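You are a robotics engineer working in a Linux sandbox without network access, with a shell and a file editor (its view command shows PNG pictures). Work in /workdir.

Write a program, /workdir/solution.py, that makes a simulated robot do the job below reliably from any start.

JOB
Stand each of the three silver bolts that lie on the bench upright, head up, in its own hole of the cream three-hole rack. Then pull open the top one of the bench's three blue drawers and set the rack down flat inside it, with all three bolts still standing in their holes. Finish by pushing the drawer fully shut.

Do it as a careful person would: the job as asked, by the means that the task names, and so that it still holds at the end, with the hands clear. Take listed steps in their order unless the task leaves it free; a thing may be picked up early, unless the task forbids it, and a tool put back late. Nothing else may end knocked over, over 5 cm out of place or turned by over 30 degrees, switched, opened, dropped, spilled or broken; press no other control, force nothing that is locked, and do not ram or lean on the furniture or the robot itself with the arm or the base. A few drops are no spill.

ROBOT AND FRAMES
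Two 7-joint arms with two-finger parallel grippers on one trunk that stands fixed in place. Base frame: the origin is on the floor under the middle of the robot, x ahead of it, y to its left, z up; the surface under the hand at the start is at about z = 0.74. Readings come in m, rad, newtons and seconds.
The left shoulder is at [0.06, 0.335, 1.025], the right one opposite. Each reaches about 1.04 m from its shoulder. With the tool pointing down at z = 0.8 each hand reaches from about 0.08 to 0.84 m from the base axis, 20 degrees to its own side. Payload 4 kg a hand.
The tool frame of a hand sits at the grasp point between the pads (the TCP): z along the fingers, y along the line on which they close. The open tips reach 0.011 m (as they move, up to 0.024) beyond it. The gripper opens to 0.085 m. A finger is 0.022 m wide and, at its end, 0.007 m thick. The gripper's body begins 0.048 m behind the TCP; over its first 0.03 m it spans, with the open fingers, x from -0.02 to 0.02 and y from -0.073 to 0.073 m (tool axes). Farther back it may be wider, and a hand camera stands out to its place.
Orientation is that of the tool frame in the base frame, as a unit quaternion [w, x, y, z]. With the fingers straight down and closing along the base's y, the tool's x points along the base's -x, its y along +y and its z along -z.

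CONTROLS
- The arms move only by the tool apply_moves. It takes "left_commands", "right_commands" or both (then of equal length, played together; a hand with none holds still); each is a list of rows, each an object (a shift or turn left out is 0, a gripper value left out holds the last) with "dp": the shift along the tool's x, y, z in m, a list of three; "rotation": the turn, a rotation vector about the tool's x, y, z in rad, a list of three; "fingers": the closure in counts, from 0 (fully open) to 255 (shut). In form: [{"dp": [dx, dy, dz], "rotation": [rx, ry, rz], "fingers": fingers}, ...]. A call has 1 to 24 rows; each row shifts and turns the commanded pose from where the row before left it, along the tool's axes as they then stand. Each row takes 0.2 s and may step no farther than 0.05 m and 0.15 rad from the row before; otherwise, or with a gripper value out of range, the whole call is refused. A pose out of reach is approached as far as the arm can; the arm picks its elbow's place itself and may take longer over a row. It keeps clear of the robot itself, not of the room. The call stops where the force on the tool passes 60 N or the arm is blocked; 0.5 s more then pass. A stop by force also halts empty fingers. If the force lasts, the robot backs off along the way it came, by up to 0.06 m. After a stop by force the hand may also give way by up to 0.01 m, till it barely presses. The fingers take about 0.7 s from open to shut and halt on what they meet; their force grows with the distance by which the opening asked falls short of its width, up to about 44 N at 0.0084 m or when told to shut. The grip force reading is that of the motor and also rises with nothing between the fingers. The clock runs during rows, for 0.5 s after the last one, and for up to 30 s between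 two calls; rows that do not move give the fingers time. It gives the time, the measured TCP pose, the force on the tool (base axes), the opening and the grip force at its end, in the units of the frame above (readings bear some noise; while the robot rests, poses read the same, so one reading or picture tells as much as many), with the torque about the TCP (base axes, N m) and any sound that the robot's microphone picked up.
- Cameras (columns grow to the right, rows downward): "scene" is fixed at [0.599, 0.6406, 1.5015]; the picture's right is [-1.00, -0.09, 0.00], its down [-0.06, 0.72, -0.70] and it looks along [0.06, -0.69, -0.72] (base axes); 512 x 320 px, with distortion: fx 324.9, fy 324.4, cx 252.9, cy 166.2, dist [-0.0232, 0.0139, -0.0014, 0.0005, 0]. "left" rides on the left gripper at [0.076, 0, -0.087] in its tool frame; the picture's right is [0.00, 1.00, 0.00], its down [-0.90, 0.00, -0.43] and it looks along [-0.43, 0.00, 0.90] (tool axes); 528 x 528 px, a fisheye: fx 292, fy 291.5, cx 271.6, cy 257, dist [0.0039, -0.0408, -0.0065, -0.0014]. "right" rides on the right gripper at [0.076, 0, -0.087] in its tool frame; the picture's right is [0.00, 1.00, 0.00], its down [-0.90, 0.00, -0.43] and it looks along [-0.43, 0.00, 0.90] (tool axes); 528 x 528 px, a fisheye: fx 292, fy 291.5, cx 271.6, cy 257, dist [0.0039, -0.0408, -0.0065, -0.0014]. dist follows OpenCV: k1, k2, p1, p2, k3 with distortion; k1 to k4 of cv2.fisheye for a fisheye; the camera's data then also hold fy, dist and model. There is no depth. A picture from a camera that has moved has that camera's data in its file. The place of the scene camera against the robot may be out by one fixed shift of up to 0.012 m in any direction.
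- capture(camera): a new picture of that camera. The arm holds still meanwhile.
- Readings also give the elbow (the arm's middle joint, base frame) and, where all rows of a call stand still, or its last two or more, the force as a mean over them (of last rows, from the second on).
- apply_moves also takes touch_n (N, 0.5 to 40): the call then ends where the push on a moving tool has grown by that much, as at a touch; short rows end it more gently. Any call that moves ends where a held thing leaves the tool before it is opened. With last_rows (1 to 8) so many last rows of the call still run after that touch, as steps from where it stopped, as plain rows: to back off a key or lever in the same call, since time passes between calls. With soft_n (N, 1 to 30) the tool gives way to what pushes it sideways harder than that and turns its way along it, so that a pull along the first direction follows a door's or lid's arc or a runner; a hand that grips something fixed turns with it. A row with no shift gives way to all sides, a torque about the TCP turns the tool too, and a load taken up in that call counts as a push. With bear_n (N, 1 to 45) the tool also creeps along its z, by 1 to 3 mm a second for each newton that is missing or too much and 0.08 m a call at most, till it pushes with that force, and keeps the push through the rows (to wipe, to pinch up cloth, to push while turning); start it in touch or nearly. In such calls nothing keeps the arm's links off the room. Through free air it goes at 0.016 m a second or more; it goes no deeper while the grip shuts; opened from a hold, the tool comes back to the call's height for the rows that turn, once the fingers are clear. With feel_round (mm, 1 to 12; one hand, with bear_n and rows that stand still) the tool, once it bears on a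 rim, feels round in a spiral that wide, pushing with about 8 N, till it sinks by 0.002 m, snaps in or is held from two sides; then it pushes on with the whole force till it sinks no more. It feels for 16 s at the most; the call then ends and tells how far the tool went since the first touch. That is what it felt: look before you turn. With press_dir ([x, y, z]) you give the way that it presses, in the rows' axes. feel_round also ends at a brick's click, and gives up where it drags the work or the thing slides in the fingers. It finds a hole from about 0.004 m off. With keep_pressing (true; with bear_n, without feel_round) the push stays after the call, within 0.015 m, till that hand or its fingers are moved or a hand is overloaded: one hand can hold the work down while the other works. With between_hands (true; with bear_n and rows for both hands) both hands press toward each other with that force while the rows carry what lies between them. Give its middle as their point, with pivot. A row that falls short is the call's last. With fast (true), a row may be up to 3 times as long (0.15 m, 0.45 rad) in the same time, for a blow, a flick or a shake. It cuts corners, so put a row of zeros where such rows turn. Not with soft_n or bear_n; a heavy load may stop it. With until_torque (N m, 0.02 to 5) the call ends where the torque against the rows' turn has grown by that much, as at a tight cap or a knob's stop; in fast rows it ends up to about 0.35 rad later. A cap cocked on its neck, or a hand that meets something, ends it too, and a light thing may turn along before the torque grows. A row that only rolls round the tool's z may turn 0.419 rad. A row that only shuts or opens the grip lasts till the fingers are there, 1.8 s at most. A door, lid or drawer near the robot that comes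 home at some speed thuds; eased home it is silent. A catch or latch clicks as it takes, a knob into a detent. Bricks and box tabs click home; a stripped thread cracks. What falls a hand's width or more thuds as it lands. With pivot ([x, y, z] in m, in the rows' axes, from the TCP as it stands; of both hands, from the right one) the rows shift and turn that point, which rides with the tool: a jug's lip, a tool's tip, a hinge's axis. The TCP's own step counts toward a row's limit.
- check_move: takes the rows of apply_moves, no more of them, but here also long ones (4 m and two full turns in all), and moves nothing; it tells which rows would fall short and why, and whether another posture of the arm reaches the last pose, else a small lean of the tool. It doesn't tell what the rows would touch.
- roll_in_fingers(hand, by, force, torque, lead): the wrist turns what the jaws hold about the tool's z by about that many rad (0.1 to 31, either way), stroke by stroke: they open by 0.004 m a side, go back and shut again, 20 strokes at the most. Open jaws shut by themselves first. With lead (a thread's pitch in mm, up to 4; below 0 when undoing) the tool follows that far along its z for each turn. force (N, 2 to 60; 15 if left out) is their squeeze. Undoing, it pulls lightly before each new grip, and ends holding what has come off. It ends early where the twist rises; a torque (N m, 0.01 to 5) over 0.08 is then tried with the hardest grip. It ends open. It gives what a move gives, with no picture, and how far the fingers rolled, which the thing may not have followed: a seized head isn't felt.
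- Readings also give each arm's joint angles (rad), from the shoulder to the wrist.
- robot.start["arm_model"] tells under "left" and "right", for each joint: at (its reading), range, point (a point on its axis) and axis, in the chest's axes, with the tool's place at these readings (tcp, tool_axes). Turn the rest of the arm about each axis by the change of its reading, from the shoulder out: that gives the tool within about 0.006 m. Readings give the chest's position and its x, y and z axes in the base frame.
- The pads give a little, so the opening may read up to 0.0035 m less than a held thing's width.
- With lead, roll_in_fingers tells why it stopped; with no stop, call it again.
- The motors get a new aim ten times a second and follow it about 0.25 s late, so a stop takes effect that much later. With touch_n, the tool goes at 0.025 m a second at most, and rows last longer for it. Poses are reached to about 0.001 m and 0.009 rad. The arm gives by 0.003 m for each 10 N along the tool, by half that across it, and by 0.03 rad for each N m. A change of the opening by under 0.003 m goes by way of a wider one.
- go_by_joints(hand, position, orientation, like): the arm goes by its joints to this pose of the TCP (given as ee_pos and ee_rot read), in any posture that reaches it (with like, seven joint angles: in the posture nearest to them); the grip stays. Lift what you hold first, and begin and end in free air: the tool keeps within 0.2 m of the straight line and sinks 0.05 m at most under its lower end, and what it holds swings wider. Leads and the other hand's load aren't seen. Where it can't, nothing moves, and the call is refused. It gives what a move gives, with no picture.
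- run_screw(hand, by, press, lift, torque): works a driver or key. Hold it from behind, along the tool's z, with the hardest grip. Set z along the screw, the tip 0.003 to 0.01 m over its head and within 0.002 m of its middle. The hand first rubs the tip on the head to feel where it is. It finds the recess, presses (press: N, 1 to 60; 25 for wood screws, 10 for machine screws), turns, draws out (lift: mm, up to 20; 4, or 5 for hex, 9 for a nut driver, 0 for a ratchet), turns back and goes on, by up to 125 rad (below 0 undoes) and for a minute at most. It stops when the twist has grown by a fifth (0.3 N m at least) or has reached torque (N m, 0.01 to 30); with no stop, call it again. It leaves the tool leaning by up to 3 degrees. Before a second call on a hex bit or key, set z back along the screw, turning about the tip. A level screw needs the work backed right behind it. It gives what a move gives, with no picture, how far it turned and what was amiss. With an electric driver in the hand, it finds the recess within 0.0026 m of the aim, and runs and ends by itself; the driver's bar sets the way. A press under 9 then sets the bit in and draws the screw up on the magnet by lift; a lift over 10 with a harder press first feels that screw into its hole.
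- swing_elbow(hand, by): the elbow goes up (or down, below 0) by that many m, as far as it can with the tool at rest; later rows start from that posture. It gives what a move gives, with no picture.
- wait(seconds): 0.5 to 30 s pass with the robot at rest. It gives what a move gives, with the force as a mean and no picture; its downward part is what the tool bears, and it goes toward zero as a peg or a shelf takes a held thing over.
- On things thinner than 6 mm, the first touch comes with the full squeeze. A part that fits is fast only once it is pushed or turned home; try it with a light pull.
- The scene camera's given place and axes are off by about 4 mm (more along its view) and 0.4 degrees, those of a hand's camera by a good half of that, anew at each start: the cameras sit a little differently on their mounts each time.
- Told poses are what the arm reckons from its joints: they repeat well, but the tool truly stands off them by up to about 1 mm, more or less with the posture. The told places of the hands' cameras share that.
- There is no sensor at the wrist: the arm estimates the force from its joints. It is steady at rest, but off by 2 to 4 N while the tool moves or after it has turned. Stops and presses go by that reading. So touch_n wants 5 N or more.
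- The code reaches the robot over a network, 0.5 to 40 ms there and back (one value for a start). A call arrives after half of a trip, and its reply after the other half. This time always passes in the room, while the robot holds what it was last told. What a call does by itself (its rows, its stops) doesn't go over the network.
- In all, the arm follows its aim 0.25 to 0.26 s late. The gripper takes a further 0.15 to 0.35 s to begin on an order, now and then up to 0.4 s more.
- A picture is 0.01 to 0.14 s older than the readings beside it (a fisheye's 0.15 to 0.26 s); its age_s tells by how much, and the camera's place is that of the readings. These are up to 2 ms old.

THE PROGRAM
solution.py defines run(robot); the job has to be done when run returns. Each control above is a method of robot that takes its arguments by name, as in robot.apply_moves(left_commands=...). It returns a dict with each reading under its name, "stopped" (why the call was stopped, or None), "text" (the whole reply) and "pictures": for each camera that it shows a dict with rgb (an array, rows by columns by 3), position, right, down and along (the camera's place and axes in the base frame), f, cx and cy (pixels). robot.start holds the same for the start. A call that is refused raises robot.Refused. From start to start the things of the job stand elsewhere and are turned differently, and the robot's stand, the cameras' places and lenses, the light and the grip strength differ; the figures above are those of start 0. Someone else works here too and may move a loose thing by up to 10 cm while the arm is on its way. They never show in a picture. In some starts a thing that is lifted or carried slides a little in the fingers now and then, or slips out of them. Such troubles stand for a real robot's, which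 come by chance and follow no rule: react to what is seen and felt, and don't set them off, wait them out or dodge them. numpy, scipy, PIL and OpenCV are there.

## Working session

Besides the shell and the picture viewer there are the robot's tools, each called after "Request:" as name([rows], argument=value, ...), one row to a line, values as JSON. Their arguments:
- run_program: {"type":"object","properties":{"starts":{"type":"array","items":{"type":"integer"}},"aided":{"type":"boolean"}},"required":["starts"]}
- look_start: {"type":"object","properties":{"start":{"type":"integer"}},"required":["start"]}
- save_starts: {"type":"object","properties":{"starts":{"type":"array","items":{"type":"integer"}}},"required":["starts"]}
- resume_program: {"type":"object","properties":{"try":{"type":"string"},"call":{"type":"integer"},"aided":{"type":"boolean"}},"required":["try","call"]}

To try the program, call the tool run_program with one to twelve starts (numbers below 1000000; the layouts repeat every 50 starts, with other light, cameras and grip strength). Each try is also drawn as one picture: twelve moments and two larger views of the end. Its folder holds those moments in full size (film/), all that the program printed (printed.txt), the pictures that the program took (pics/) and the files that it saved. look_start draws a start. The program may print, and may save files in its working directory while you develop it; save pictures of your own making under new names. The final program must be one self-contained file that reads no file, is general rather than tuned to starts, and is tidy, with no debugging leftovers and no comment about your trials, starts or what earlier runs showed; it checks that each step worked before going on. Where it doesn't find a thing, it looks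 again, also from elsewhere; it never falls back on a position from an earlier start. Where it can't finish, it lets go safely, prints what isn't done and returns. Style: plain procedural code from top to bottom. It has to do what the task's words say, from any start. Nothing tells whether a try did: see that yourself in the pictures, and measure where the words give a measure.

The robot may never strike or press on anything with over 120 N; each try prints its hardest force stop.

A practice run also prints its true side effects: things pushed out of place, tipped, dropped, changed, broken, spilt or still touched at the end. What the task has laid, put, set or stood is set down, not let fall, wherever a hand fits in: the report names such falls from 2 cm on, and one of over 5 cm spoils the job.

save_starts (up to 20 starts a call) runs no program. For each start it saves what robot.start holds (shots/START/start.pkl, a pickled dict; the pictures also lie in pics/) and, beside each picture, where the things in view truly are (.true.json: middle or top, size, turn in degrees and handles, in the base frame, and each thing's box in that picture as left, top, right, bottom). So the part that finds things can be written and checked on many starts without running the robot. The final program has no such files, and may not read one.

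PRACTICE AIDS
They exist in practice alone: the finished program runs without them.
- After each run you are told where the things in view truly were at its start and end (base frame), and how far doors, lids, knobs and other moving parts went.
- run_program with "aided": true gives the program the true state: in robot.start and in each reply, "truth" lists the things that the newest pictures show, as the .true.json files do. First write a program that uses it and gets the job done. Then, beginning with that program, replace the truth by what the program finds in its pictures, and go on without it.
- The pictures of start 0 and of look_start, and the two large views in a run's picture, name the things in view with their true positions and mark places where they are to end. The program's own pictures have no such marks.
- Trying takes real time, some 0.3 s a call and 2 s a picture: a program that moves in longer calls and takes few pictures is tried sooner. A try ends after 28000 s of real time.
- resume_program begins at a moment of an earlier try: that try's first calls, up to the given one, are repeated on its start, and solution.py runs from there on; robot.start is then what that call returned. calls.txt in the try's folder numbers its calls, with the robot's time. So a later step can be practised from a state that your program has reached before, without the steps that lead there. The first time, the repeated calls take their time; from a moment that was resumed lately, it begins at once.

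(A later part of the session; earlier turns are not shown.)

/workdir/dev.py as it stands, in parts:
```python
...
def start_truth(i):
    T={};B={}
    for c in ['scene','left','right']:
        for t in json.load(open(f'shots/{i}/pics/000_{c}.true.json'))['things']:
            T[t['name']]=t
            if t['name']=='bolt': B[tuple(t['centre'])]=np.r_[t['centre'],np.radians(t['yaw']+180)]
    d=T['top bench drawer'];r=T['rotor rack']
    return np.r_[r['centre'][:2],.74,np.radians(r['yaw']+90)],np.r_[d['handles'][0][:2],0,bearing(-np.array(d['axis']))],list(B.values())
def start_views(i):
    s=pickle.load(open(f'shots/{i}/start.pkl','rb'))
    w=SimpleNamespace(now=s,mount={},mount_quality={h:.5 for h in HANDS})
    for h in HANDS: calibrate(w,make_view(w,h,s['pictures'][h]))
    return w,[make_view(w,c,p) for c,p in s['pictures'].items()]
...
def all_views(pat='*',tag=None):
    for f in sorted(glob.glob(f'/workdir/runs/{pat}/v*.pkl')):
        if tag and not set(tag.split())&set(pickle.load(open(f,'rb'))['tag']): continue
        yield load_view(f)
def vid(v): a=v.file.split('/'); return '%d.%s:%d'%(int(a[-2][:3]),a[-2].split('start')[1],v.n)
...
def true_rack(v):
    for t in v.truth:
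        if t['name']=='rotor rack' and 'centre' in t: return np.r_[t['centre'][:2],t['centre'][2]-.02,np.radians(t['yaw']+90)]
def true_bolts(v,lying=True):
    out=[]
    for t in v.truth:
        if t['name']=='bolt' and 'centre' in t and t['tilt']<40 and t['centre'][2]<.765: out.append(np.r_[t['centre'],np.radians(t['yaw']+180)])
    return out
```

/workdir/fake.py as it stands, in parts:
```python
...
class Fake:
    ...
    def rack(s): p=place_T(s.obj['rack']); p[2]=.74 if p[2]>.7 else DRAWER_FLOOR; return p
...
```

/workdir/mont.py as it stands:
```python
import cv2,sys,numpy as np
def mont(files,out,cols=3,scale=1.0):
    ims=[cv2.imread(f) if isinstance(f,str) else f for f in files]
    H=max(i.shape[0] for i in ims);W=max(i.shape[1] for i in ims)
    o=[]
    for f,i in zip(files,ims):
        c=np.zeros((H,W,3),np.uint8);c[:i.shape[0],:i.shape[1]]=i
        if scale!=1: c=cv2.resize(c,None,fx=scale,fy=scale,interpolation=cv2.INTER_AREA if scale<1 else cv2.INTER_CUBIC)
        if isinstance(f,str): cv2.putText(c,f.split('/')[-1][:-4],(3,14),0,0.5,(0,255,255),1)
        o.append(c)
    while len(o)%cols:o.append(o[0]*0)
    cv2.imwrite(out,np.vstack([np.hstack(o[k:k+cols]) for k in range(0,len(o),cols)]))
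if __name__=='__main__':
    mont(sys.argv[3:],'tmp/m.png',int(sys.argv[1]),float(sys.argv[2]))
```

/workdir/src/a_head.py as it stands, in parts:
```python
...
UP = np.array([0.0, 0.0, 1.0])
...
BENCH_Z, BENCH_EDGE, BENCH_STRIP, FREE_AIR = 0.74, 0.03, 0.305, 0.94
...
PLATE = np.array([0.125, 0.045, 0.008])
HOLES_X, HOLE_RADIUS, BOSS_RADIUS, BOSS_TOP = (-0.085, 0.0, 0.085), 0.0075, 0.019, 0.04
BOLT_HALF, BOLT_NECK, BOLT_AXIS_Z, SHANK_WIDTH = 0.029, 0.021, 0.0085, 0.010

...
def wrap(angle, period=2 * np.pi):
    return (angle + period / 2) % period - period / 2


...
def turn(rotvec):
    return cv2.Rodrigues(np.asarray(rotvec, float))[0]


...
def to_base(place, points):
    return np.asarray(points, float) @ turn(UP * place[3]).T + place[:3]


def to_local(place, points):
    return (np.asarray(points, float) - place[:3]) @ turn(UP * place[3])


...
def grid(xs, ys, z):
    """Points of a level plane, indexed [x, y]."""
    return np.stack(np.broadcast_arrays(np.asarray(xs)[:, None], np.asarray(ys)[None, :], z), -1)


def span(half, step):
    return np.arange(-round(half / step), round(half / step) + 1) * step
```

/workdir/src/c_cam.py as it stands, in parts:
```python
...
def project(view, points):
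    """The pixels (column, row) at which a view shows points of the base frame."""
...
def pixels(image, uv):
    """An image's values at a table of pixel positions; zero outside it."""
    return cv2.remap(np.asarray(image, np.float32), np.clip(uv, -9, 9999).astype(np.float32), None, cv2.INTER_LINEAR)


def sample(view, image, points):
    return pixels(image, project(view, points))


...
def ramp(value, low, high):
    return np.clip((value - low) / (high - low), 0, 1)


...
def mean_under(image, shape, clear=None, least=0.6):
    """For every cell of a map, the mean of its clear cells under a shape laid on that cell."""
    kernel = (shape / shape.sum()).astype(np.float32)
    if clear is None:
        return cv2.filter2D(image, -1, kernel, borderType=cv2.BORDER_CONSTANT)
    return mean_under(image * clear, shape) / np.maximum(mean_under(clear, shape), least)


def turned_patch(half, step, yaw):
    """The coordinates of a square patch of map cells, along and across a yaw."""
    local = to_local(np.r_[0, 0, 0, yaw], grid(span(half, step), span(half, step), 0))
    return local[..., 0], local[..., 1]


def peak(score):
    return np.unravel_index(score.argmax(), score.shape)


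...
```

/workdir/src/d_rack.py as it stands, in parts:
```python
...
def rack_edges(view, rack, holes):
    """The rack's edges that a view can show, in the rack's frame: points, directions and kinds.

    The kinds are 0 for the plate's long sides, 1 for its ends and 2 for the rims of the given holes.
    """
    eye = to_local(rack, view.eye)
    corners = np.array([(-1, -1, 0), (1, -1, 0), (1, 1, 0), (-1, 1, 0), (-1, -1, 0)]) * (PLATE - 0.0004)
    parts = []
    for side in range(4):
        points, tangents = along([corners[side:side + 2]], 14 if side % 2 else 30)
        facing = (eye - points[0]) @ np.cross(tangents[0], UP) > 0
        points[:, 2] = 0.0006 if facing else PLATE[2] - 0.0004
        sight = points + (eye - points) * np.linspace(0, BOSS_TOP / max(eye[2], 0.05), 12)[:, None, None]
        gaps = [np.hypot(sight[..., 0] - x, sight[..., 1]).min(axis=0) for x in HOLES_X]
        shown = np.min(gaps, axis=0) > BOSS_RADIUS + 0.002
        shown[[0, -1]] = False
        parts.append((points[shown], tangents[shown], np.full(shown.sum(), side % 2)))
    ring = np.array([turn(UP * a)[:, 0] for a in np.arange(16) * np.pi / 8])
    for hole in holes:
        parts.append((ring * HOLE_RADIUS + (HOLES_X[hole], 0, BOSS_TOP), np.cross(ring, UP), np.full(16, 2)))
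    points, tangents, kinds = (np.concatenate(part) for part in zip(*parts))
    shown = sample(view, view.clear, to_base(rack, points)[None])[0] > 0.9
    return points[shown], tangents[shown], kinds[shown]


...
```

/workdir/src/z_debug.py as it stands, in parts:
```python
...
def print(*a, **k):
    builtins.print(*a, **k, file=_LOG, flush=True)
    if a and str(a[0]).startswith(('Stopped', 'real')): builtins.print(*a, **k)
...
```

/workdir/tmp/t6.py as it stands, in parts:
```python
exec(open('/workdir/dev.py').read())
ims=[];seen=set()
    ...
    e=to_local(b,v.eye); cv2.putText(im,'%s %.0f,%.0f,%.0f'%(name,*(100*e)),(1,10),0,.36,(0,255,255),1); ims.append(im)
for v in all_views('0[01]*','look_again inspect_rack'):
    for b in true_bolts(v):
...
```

View /workdir/tmp/m.png

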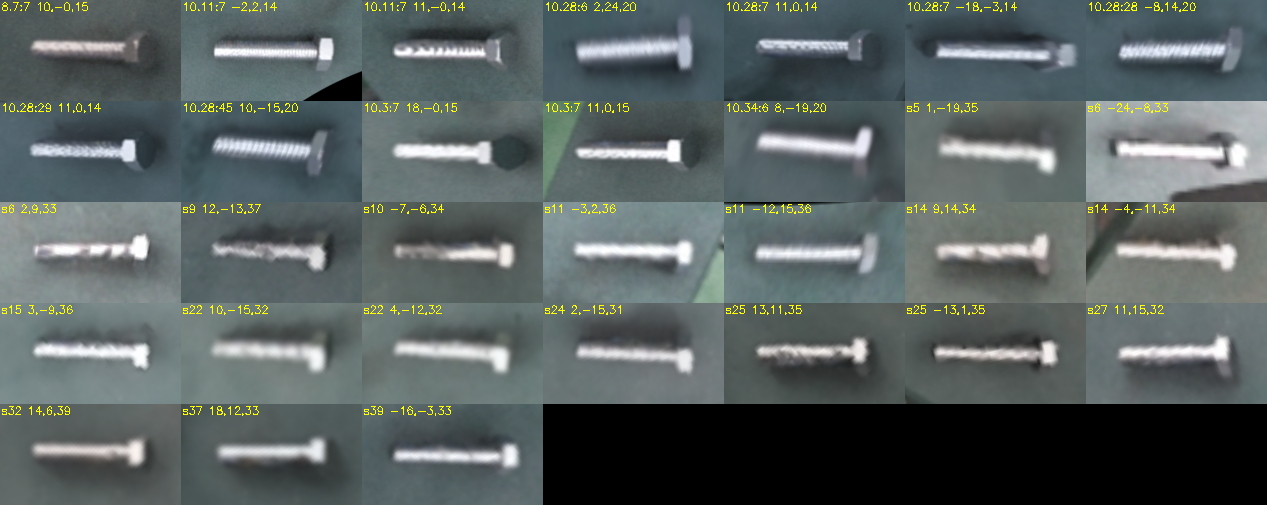

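```bash
cd /workdir && python3 - <<'E'
p='src/a_head.py'; s=open(p).read()
s=s.replace("BOLT_HALF, BOLT_NECK, BOLT_AXIS_Z, SHANK_WIDTH = 0.029, 0.021, 0.0085, 0.010","BOLT_HALF, BOLT_NECK, SHANK_WIDTH, HEAD_WIDTH = 0.0285, 0.0215, 0.010, 0.017\nLYING_HEIGHT, LYING_SLOPE = 0.007, 0.068")
open(p,'w').write(s)
E
sed -i 's/BOLT_AXIS_Z/LYING_HEIGHT/g' src/*.py
cat > src/e_bolt.py <<'E'


# ---------------------------------------------------------------- finding the bolts

def covered_by(view, solids):
    """A mask of the pixels that convex solids, each given by points on it, cover."""
    mask = np.zeros(view.clear.shape, np.uint8)
    for points in solids:
        cv2.fillConvexPoly(mask, cv2.convexHull(np.round(project(view, points)).astype(np.int32)), 1)
    return mask > 0


def rack_mask(view, rack, margin):
    """The pixels that show the rack, made larger by a margin."""
    xs, ys = np.linspace(-1, 1, 11) * (PLATE[0] + margin), np.array([-1, 1]) * (PLATE[1] + margin)
    solids = [list(itertools.product(xs[k:k + 2], ys, (0, PLATE[2]))) for k in range(10)]
    solids += [np.vstack([ring(BOSS_RADIUS + margin) + (x, 0, z) for z in (0, BOSS_TOP)]) for x in HOLES_X]
    return covered_by(view, [to_base(rack, points) for points in solids])


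def yellowness(rgb):
    return 1 - 2 * (rgb[..., 2] + 20) / (rgb[..., 0] + rgb[..., 1] + 40)


def steel_map(w, view, points, step):
    """How much each point of a grid looks like steel: brighter than the bench, or less yellow than the rack."""
    rgb = sample(view, cv2.GaussianBlur(view.rgb, (0, 0), 0.7), points)
    clear, inner, outer = (sample(view, mask, points) > 0.5 for mask in (
        view.clear, rack_mask(view, w.rack, -0.0015), rack_mask(view, w.rack, 0.0025)))
    ground = clear & ~outer & (to_local(w.bench, points)[..., 0] > BENCH_EDGE)
    if not ground.any():
        return np.zeros(clear.shape, np.float32), clear
    red = np.where(ground, rgb[..., 0], np.median(rgb[ground, 0])).astype(np.uint8)
    steel = ramp((rgb[..., 0] + 10) / (cv2.medianBlur(red, 2 * round(0.02 / step) + 1) + 10.0), 1.06, 1.45)
    if (inner & clear).sum() > 100:
        plain = ramp(yellowness(rgb) / np.median(yellowness(rgb[inner & clear])), 0.75, 0.45)
        steel = np.where(inner, plain, np.where(outer, steel * plain, steel))
    return (steel * clear).astype(np.float32), clear


def spot_bolts(w, view, around, half):
    """Rough places, either way round, of streaks of steel that are as long and as wide as a bolt."""
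    step = 0.0015
    points = grid(around[0] + span(half, step), around[1] + span(half, step), BENCH_Z + 0.01)
    steel, clear = steel_map(w, view, points, step)
    yaws, scores = np.arange(18) * np.pi / 18, []
    for yaw in yaws:
        x, y = turned_patch(0.048, step, yaw)
        inside = [(np.abs(x - middle) < 0.008) & (np.abs(y) < 0.003) for middle in (-0.017, 0, 0.017)]
        sides = [(np.abs(x) < 0.018) & (np.abs(y - side) < 0.0025) for side in (-0.011, 0.011)]
        ends = [(np.abs(x - end) < 0.003) & (np.abs(y) < 0.005) for end in (-0.038, 0.038)]
        inside, sides, ends = ([mean_under(steel, shape) for shape in shapes] for shapes in (inside, sides, ends))
        scores.append(np.min(inside, axis=0) - 0.7 * sum(sides) - 0.4 * sum(ends))
    depth = to_local(w.bench, points)[..., 0]
    scores, places = np.array(scores) * ((depth > BENCH_EDGE - 0.01) & (depth < 0.45)), []
    while len(places) < 8 and scores.max() > 0.25:
        k, i, j = peak(scores)
        places.append(np.r_[points[i, j, :2], BENCH_Z + LYING_HEIGHT, yaws[k]])
        x, y, _ = np.abs(np.moveaxis(to_local(places[-1], points), -1, 0))
        scores[:, (x < 0.035) & (y < 0.009)] = 0
    return places


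def fit_bolt(w, view, guess):
    """The exact place of a bolt near a guess, and how well its shape matches there (1 at best)."""
    step = 0.0005
    patch = grid(span(0.055, step), span(0.035, step), 0.003)
    patch[..., 2] += LYING_SLOPE * patch[..., 0]
    steel, clear = steel_map(w, view, to_base(guess, patch), step)
    steel, local = cv2.GaussianBlur(steel, (0, 0), 1.5), grid(span(0.038, 0.001), span(0.013, 0.001), 0)
    x, y = local[..., 0], np.abs(local[..., 1])
    slant = -0.003 * to_local(guess, view.eye)[:2] / (view.eye[2] - guess[2])

    def seen(values, image=steel):
        return pixels(image, ((to_base(np.r_[values[:2], 0, values[2]], local) - patch[0, 0]) / step)[..., 1::-1])

    def shape(values):
        shank = np.maximum(np.abs(x + 0.002) - BOLT_HALF + 0.002, y - values[3])
        head = np.maximum(np.abs(x - slant[0] - 0.025) - 0.0038, np.abs(local[..., 1] - values[5]) - values[4])
        return ramp(np.minimum(shank, head), 0.0015, -0.0015)

    fit = least_squares(lambda v: (seen(v) - v[6] * shape(v)).ravel(), [0, 0, 0, 0.004, 0.008, 0, 0.9],
                        jac=lambda v: np.transpose([((seen(v + d) - (v + d)[6] * shape(v + d)) - (seen(v - d) - (v - d)[6] * shape(v - d))).ravel() / (2 * d.sum()) for d in np.diag([3e-4, 3e-4, 0.01, 3e-4, 3e-4, 3e-4, 0.01])]),
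                        x_scale=[0.001, 0.001, 0.03, 0.001, 0.001, 0.001, 0.1], max_nfev=20,
                        bounds=([-0.012, -0.008, -0.35, 0.0025, 0.0068, -0.004, 0.4], [0.012, 0.008, 0.35, 0.0062, 0.012, 0.004, 1.1]))
    match = 1 - (fit.fun ** 2).sum() / ((fit.x[6] * shape(fit.x)) ** 2).sum() - 2 * (1 - seen(fit.x, clear)).mean()
    return np.r_[to_base(guess, (*fit.x[:2], 0)), guess[3] + fit.x[2]], match
E
cat > tmp/t7.py <<'E'
exec(open('/workdir/dev.py').read())
rows=[];fp=[];seen=set();ims=[]
def crop(v,b,name):
    P=to_base(b,grid(span(.045,.0005),span(.025,.0005),0.003)); im=np.ascontiguousarray(sample(v,v.rgb,P).transpose(1,0,2)[...,::-1]).astype(np.uint8); cv2.putText(im,name,(1,10),0,.36,(0,255,255),1); ims.append(im)
def test(w,v,T,name):
    T=[b for b in T]; got=[]
    for g in spot_bolts(w,v,v.eye,.33):
        fs=sorted([fit_bolt(w,v,g+(0,0,0,a)) for a in (0,np.pi)],key=lambda f:-f[1]); b,m=fs[0]
        t=[t for t in T if np.linalg.norm(t[:2]-b[:2])<.015]; e=to_local(b,v.eye)
        if t:
            t=t[0]; got.append(id(t)); d=1000*to_local(t,b[:3]); a=np.degrees(wrap(b[3]-t[3])); e=to_local(t,v.eye)
            rows.append([d[0],d[1],a,m,m-fs[1][1],e[0]/e[2],e[1]/e[2],np.linalg.norm(e)])
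            if abs(a)>4 or m<.75 or abs(d[:2]).max()>3: print(name,np.round(rows[-1],2)); crop(v,b,name+' %.2f'%m)
        else:
            fp.append(m)
            if m>.55: crop(v,b,'FP '+name+' %.2f %.2f'%(m,to_local(w.bench,b[:3])[0]))
    for t in T:
        if id(t) not in got and np.linalg.norm(t[:2]-v.eye[:2])<.28 and sample(v,v.clear,to_base(t,grid(span(.035,.005),span(.01,.005),0))).mean()>.98: print('MISS',name,np.round(to_local(t,v.eye),2)); crop(v,t,'MISS '+name)
t0=time.time();n=0
for v in all_views('0[01]*','look_again inspect_rack'):
    k=(vid(v).split(':')[0].split('.')[1],*np.round(v.eye/.03).astype(int))
    if k in seen or v.camera=='scene': continue
    seen.add(k); t=true_rack(v)
    if t is not None: v.w.rack=t
    test(v.w,v,true_bolts(v),vid(v)); n+=1
for i in range(40):
    w,vs=start_views(i); w.rack,w.bench,B=start_truth(i)
    for v in vs:
        if v.fisheye: test(w,v,B,'s%d%s'%(i,v.camera[0])); n+=1
R=np.array(rows); print(len(R),(time.time()-t0)/n,'fp',np.round(sorted(fp)[-10:],2)); R=R[abs(R[:,2])<10]
for k,j in((0,5),(1,6),(2,6)): c=np.polyfit(R[:,j],R[:,k],1); print(k,np.round(c,2),np.std(R[:,k]-np.polyval(c,R[:,j])).round(2))
print('match',np.percentile(R[:,3],[0,10,50]).round(2),'margin',np.percentile(R[:,4],[0,10,50]).round(2))
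if ims: mont(ims,'tmp/m.png',7,1)
E
python3 tmp/t7.py
```

```text
Traceback (most recent call last):
  File "/workdir/tmp/t7.py", line 25, in <module>
    test(v.w,v,true_bolts(v),vid(v)); n+=1
    ~~~~^^^^^^^^^^^^^^^^^^^^^^^^^^^^
  File "/workdir/tmp/t7.py", line 7, in test
    for g in spot_bolts(w,v,v.eye,.33):
             ~~~~~~~~~~^^^^^^^^^^^^^^^
  File "/workdir/src/e_bolt.py", line 45, in spot_bolts
    steel, clear = steel_map(w, view, points, step)
                   ~~~~~~~~~^^^^^^^^^^^^^^^^^^^^^^^
  File "/workdir/src/e_bolt.py", line 29, in steel_map
    view.clear, rack_mask(view, w.rack, -0.0015), rack_mask(view, w.rack, 0.0025)))
                ~~~~~~~~~^^^^^^^^^^^^^^^^^^^^^^^
  File "/workdir/src/e_bolt.py", line 17, in rack_mask
    solids += [np.vstack([ring(BOSS_RADIUS + margin) + (x, 0, z) for z in (0, BOSS_TOP)]) for x in HOLES_X]
                          ^^^^
NameError: name 'ring' is not defined. Did you mean: 'print'?
```

View /workdir/tmp/m.png

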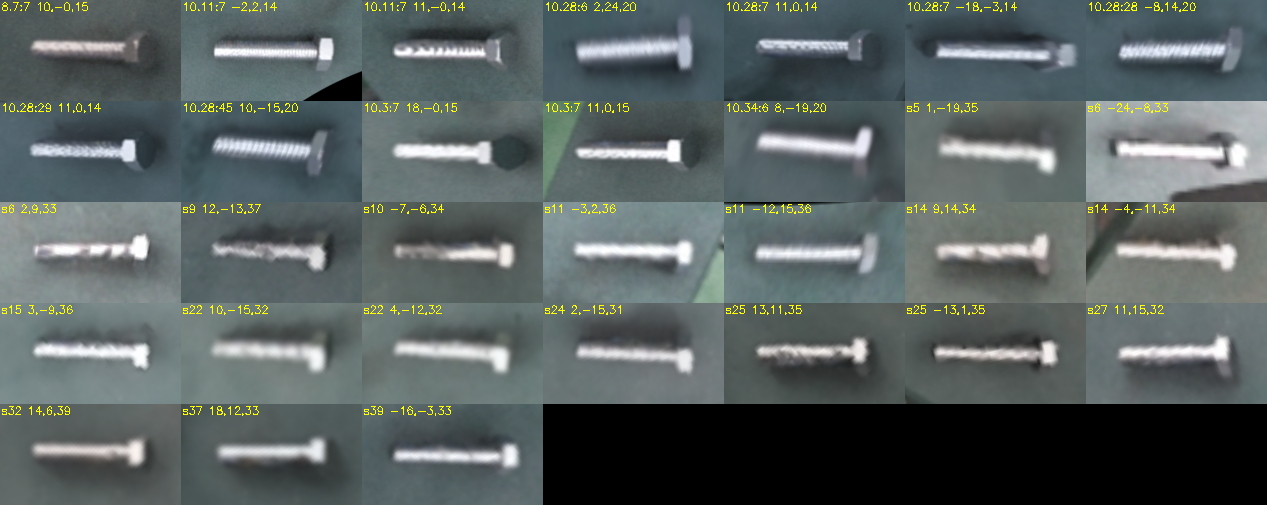

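```bash
cd /workdir && cat >> src/a_head.py <<'E'


def ring(radius, count=16):
    angles = np.arange(count) * 2 * np.pi / count
    return radius * np.c_[np.cos(angles), np.sin(angles), np.zeros(count)]
E
python3 - <<'E'
p='src/d_rack.py'; s=open(p).read()
s=s.replace("    ring = np.array([turn(UP * a)[:, 0] for a in np.arange(16) * np.pi / 8])\n","").replace("ring * HOLE_RADIUS","ring(HOLE_RADIUS)").replace("np.cross(ring, UP)","np.cross(ring(1), UP)")
open(p,'w').write(s)
p='src/e_bolt.py'; s=open(p).read()
a=s.index('def fit_bolt')
s=s[:a]+'''def fit_bolt(w, view, guess):
    """The exact place of a bolt near a guess, and how well its shape matches there (1 at best)."""
    step, shine = 0.0008, 0.003
    patch = grid(span(0.055, step), span(0.035, step), shine)
    patch[..., 2] += LYING_SLOPE * patch[..., 0]
    steel, clear = steel_map(w, view, to_base(guess, patch), step)
    near = (np.abs(patch[..., 0]) < 0.041) & (np.abs(patch[..., 1]) < 0.014)
    steel, clear, patch = cv2.GaussianBlur(steel, (0, 0), 1)[near], clear[near], patch[near]
    eye = to_local(guess, view.eye)

    def shape(values):
        *shift, yaw, shank_half, head_half, head_aside, strength = values
        x, y, _ = to_local(np.r_[shift, 0, yaw], patch).T
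        shank = np.max([-BOLT_HALF - x, x - BOLT_NECK - 0.003, np.abs(y) - shank_half], axis=0)
        x = x + shine * eye[0] / eye[2]
        head = np.max([BOLT_NECK - x, x - BOLT_HALF, np.abs(y - head_aside) - head_half], axis=0)
        return strength * ramp(np.minimum(shank, head), 0.0015, -0.0015)

    high = np.array([0.012, 0.008, 0.35, 0.0062, 0.012, 0.004, 1.1])
    low = np.r_[-high[:3], 0.0025, 0.0068, -0.004, 0.4]
    fit = least_squares(lambda values: shape(values) - steel, (low + high) / 2, bounds=(low, high),
                        x_scale=high - low, max_nfev=20)
    match = 1 - (fit.fun ** 2).sum() / (shape(fit.x) ** 2).sum() - 2 * (1 - clear.mean())
    return np.r_[to_base(guess, (*fit.x[:2], 0)), guess[3] + fit.x[2]], match
'''
open(p,'w').write(s)
E
python3 tmp/t7.py
```

```text
8.7:6 [-0.18 -0.12 -0.24  0.3   0.26 -0.37  0.24  0.22]
8.7:7 [  -5.14   -0.21 -171.42    0.48    0.23   -0.77   -1.      0.23]
10.28:6 [-1.207e+01 -3.270e+00 -4.860e+00 -7.000e-02  1.000e-02  2.900e-01
 -1.620e+00  3.900e-01]
10.3:6 [ 0.03  0.7   0.87  0.66  0.39 -0.89  0.02  0.27]
10.34:6 [ 0.7  -4.    1.93  0.96  0.11  0.39 -0.94  0.29]
10.34:6 [ 3.17 -2.3   3.75  0.42  0.54  1.16 -0.4   0.32]
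s3l [-1.0130e+01 -3.6300e+00 -1.7337e+02  2.5000e-01  1.6000e-01 -4.6000e-01
 -6.4000e-01  5.2000e-01]
s4r [-0.01 -3.03  2.36  0.96  0.28  0.7  -0.48  0.48]
s4l [ 9.9300e+00 -2.6400e+00 -1.6774e+02  5.0000e-02  1.0000e-01 -1.3000e-01
 -1.1200e+00  5.7000e-01]
s8r [-6.8500e+00  3.0000e-02 -1.7994e+02  8.8000e-01  9.0000e-02 -1.0400e+00
  1.7000e-01  4.7000e-01]
s16r [-0.84 -0.5   1.68  0.02  0.27  0.78  0.45  0.53]
s18l [ 1.55 -4.01  0.64  0.96  0.03  0.27 -0.98  0.51]
s19r [-6.3500e+00 -2.8000e-01 -1.7989e+02  1.0000e-01  2.9000e-01 -8.5000e-01
  3.0000e-02  5.2000e-01]
s26l [-5.3100e+00 -2.5000e+00 -1.7239e+02  9.6000e-01  3.0000e-02 -7.2000e-01
 -9.7000e-01  4.7000e-01]
s27r [ 1.1890e+01 -1.1000e-01  1.6883e+02 -1.8000e-01  2.4000e-01 -6.0000e-01
  6.8000e-01  4.3000e-01]
s29r [  -6.23   -0.53 -172.9     0.58    0.18   -0.43   -0.82    0.49]
s30r [-6.4100e+00 -2.6000e-01 -1.7465e+02  4.1000e-01  9.0000e-02 -1.5000e-01
 -5.3000e-01  4.7000e-01]
s31l [-0.02  0.59  1.24  0.53  0.11  0.04 -1.13  0.55]
s33l [-6.06  1.61  1.69  0.96  0.08 -1.39  0.36  0.54]
s37r [-0.41 -4.85  0.29  0.6   0.1   0.56 -0.66  0.44]
126 2.260228126355917 fp [0.75 0.75 0.78 0.79 0.8  0.81 0.81 0.88 0.94 0.99]
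0 [ 0.01 -0.31] 1.56
1 [ 1.37 -0.41] 1.16
2 [0.15 1.11] 0.85
match [-0.07  0.9   0.97] margin [0.01 0.11 0.2 ]
```

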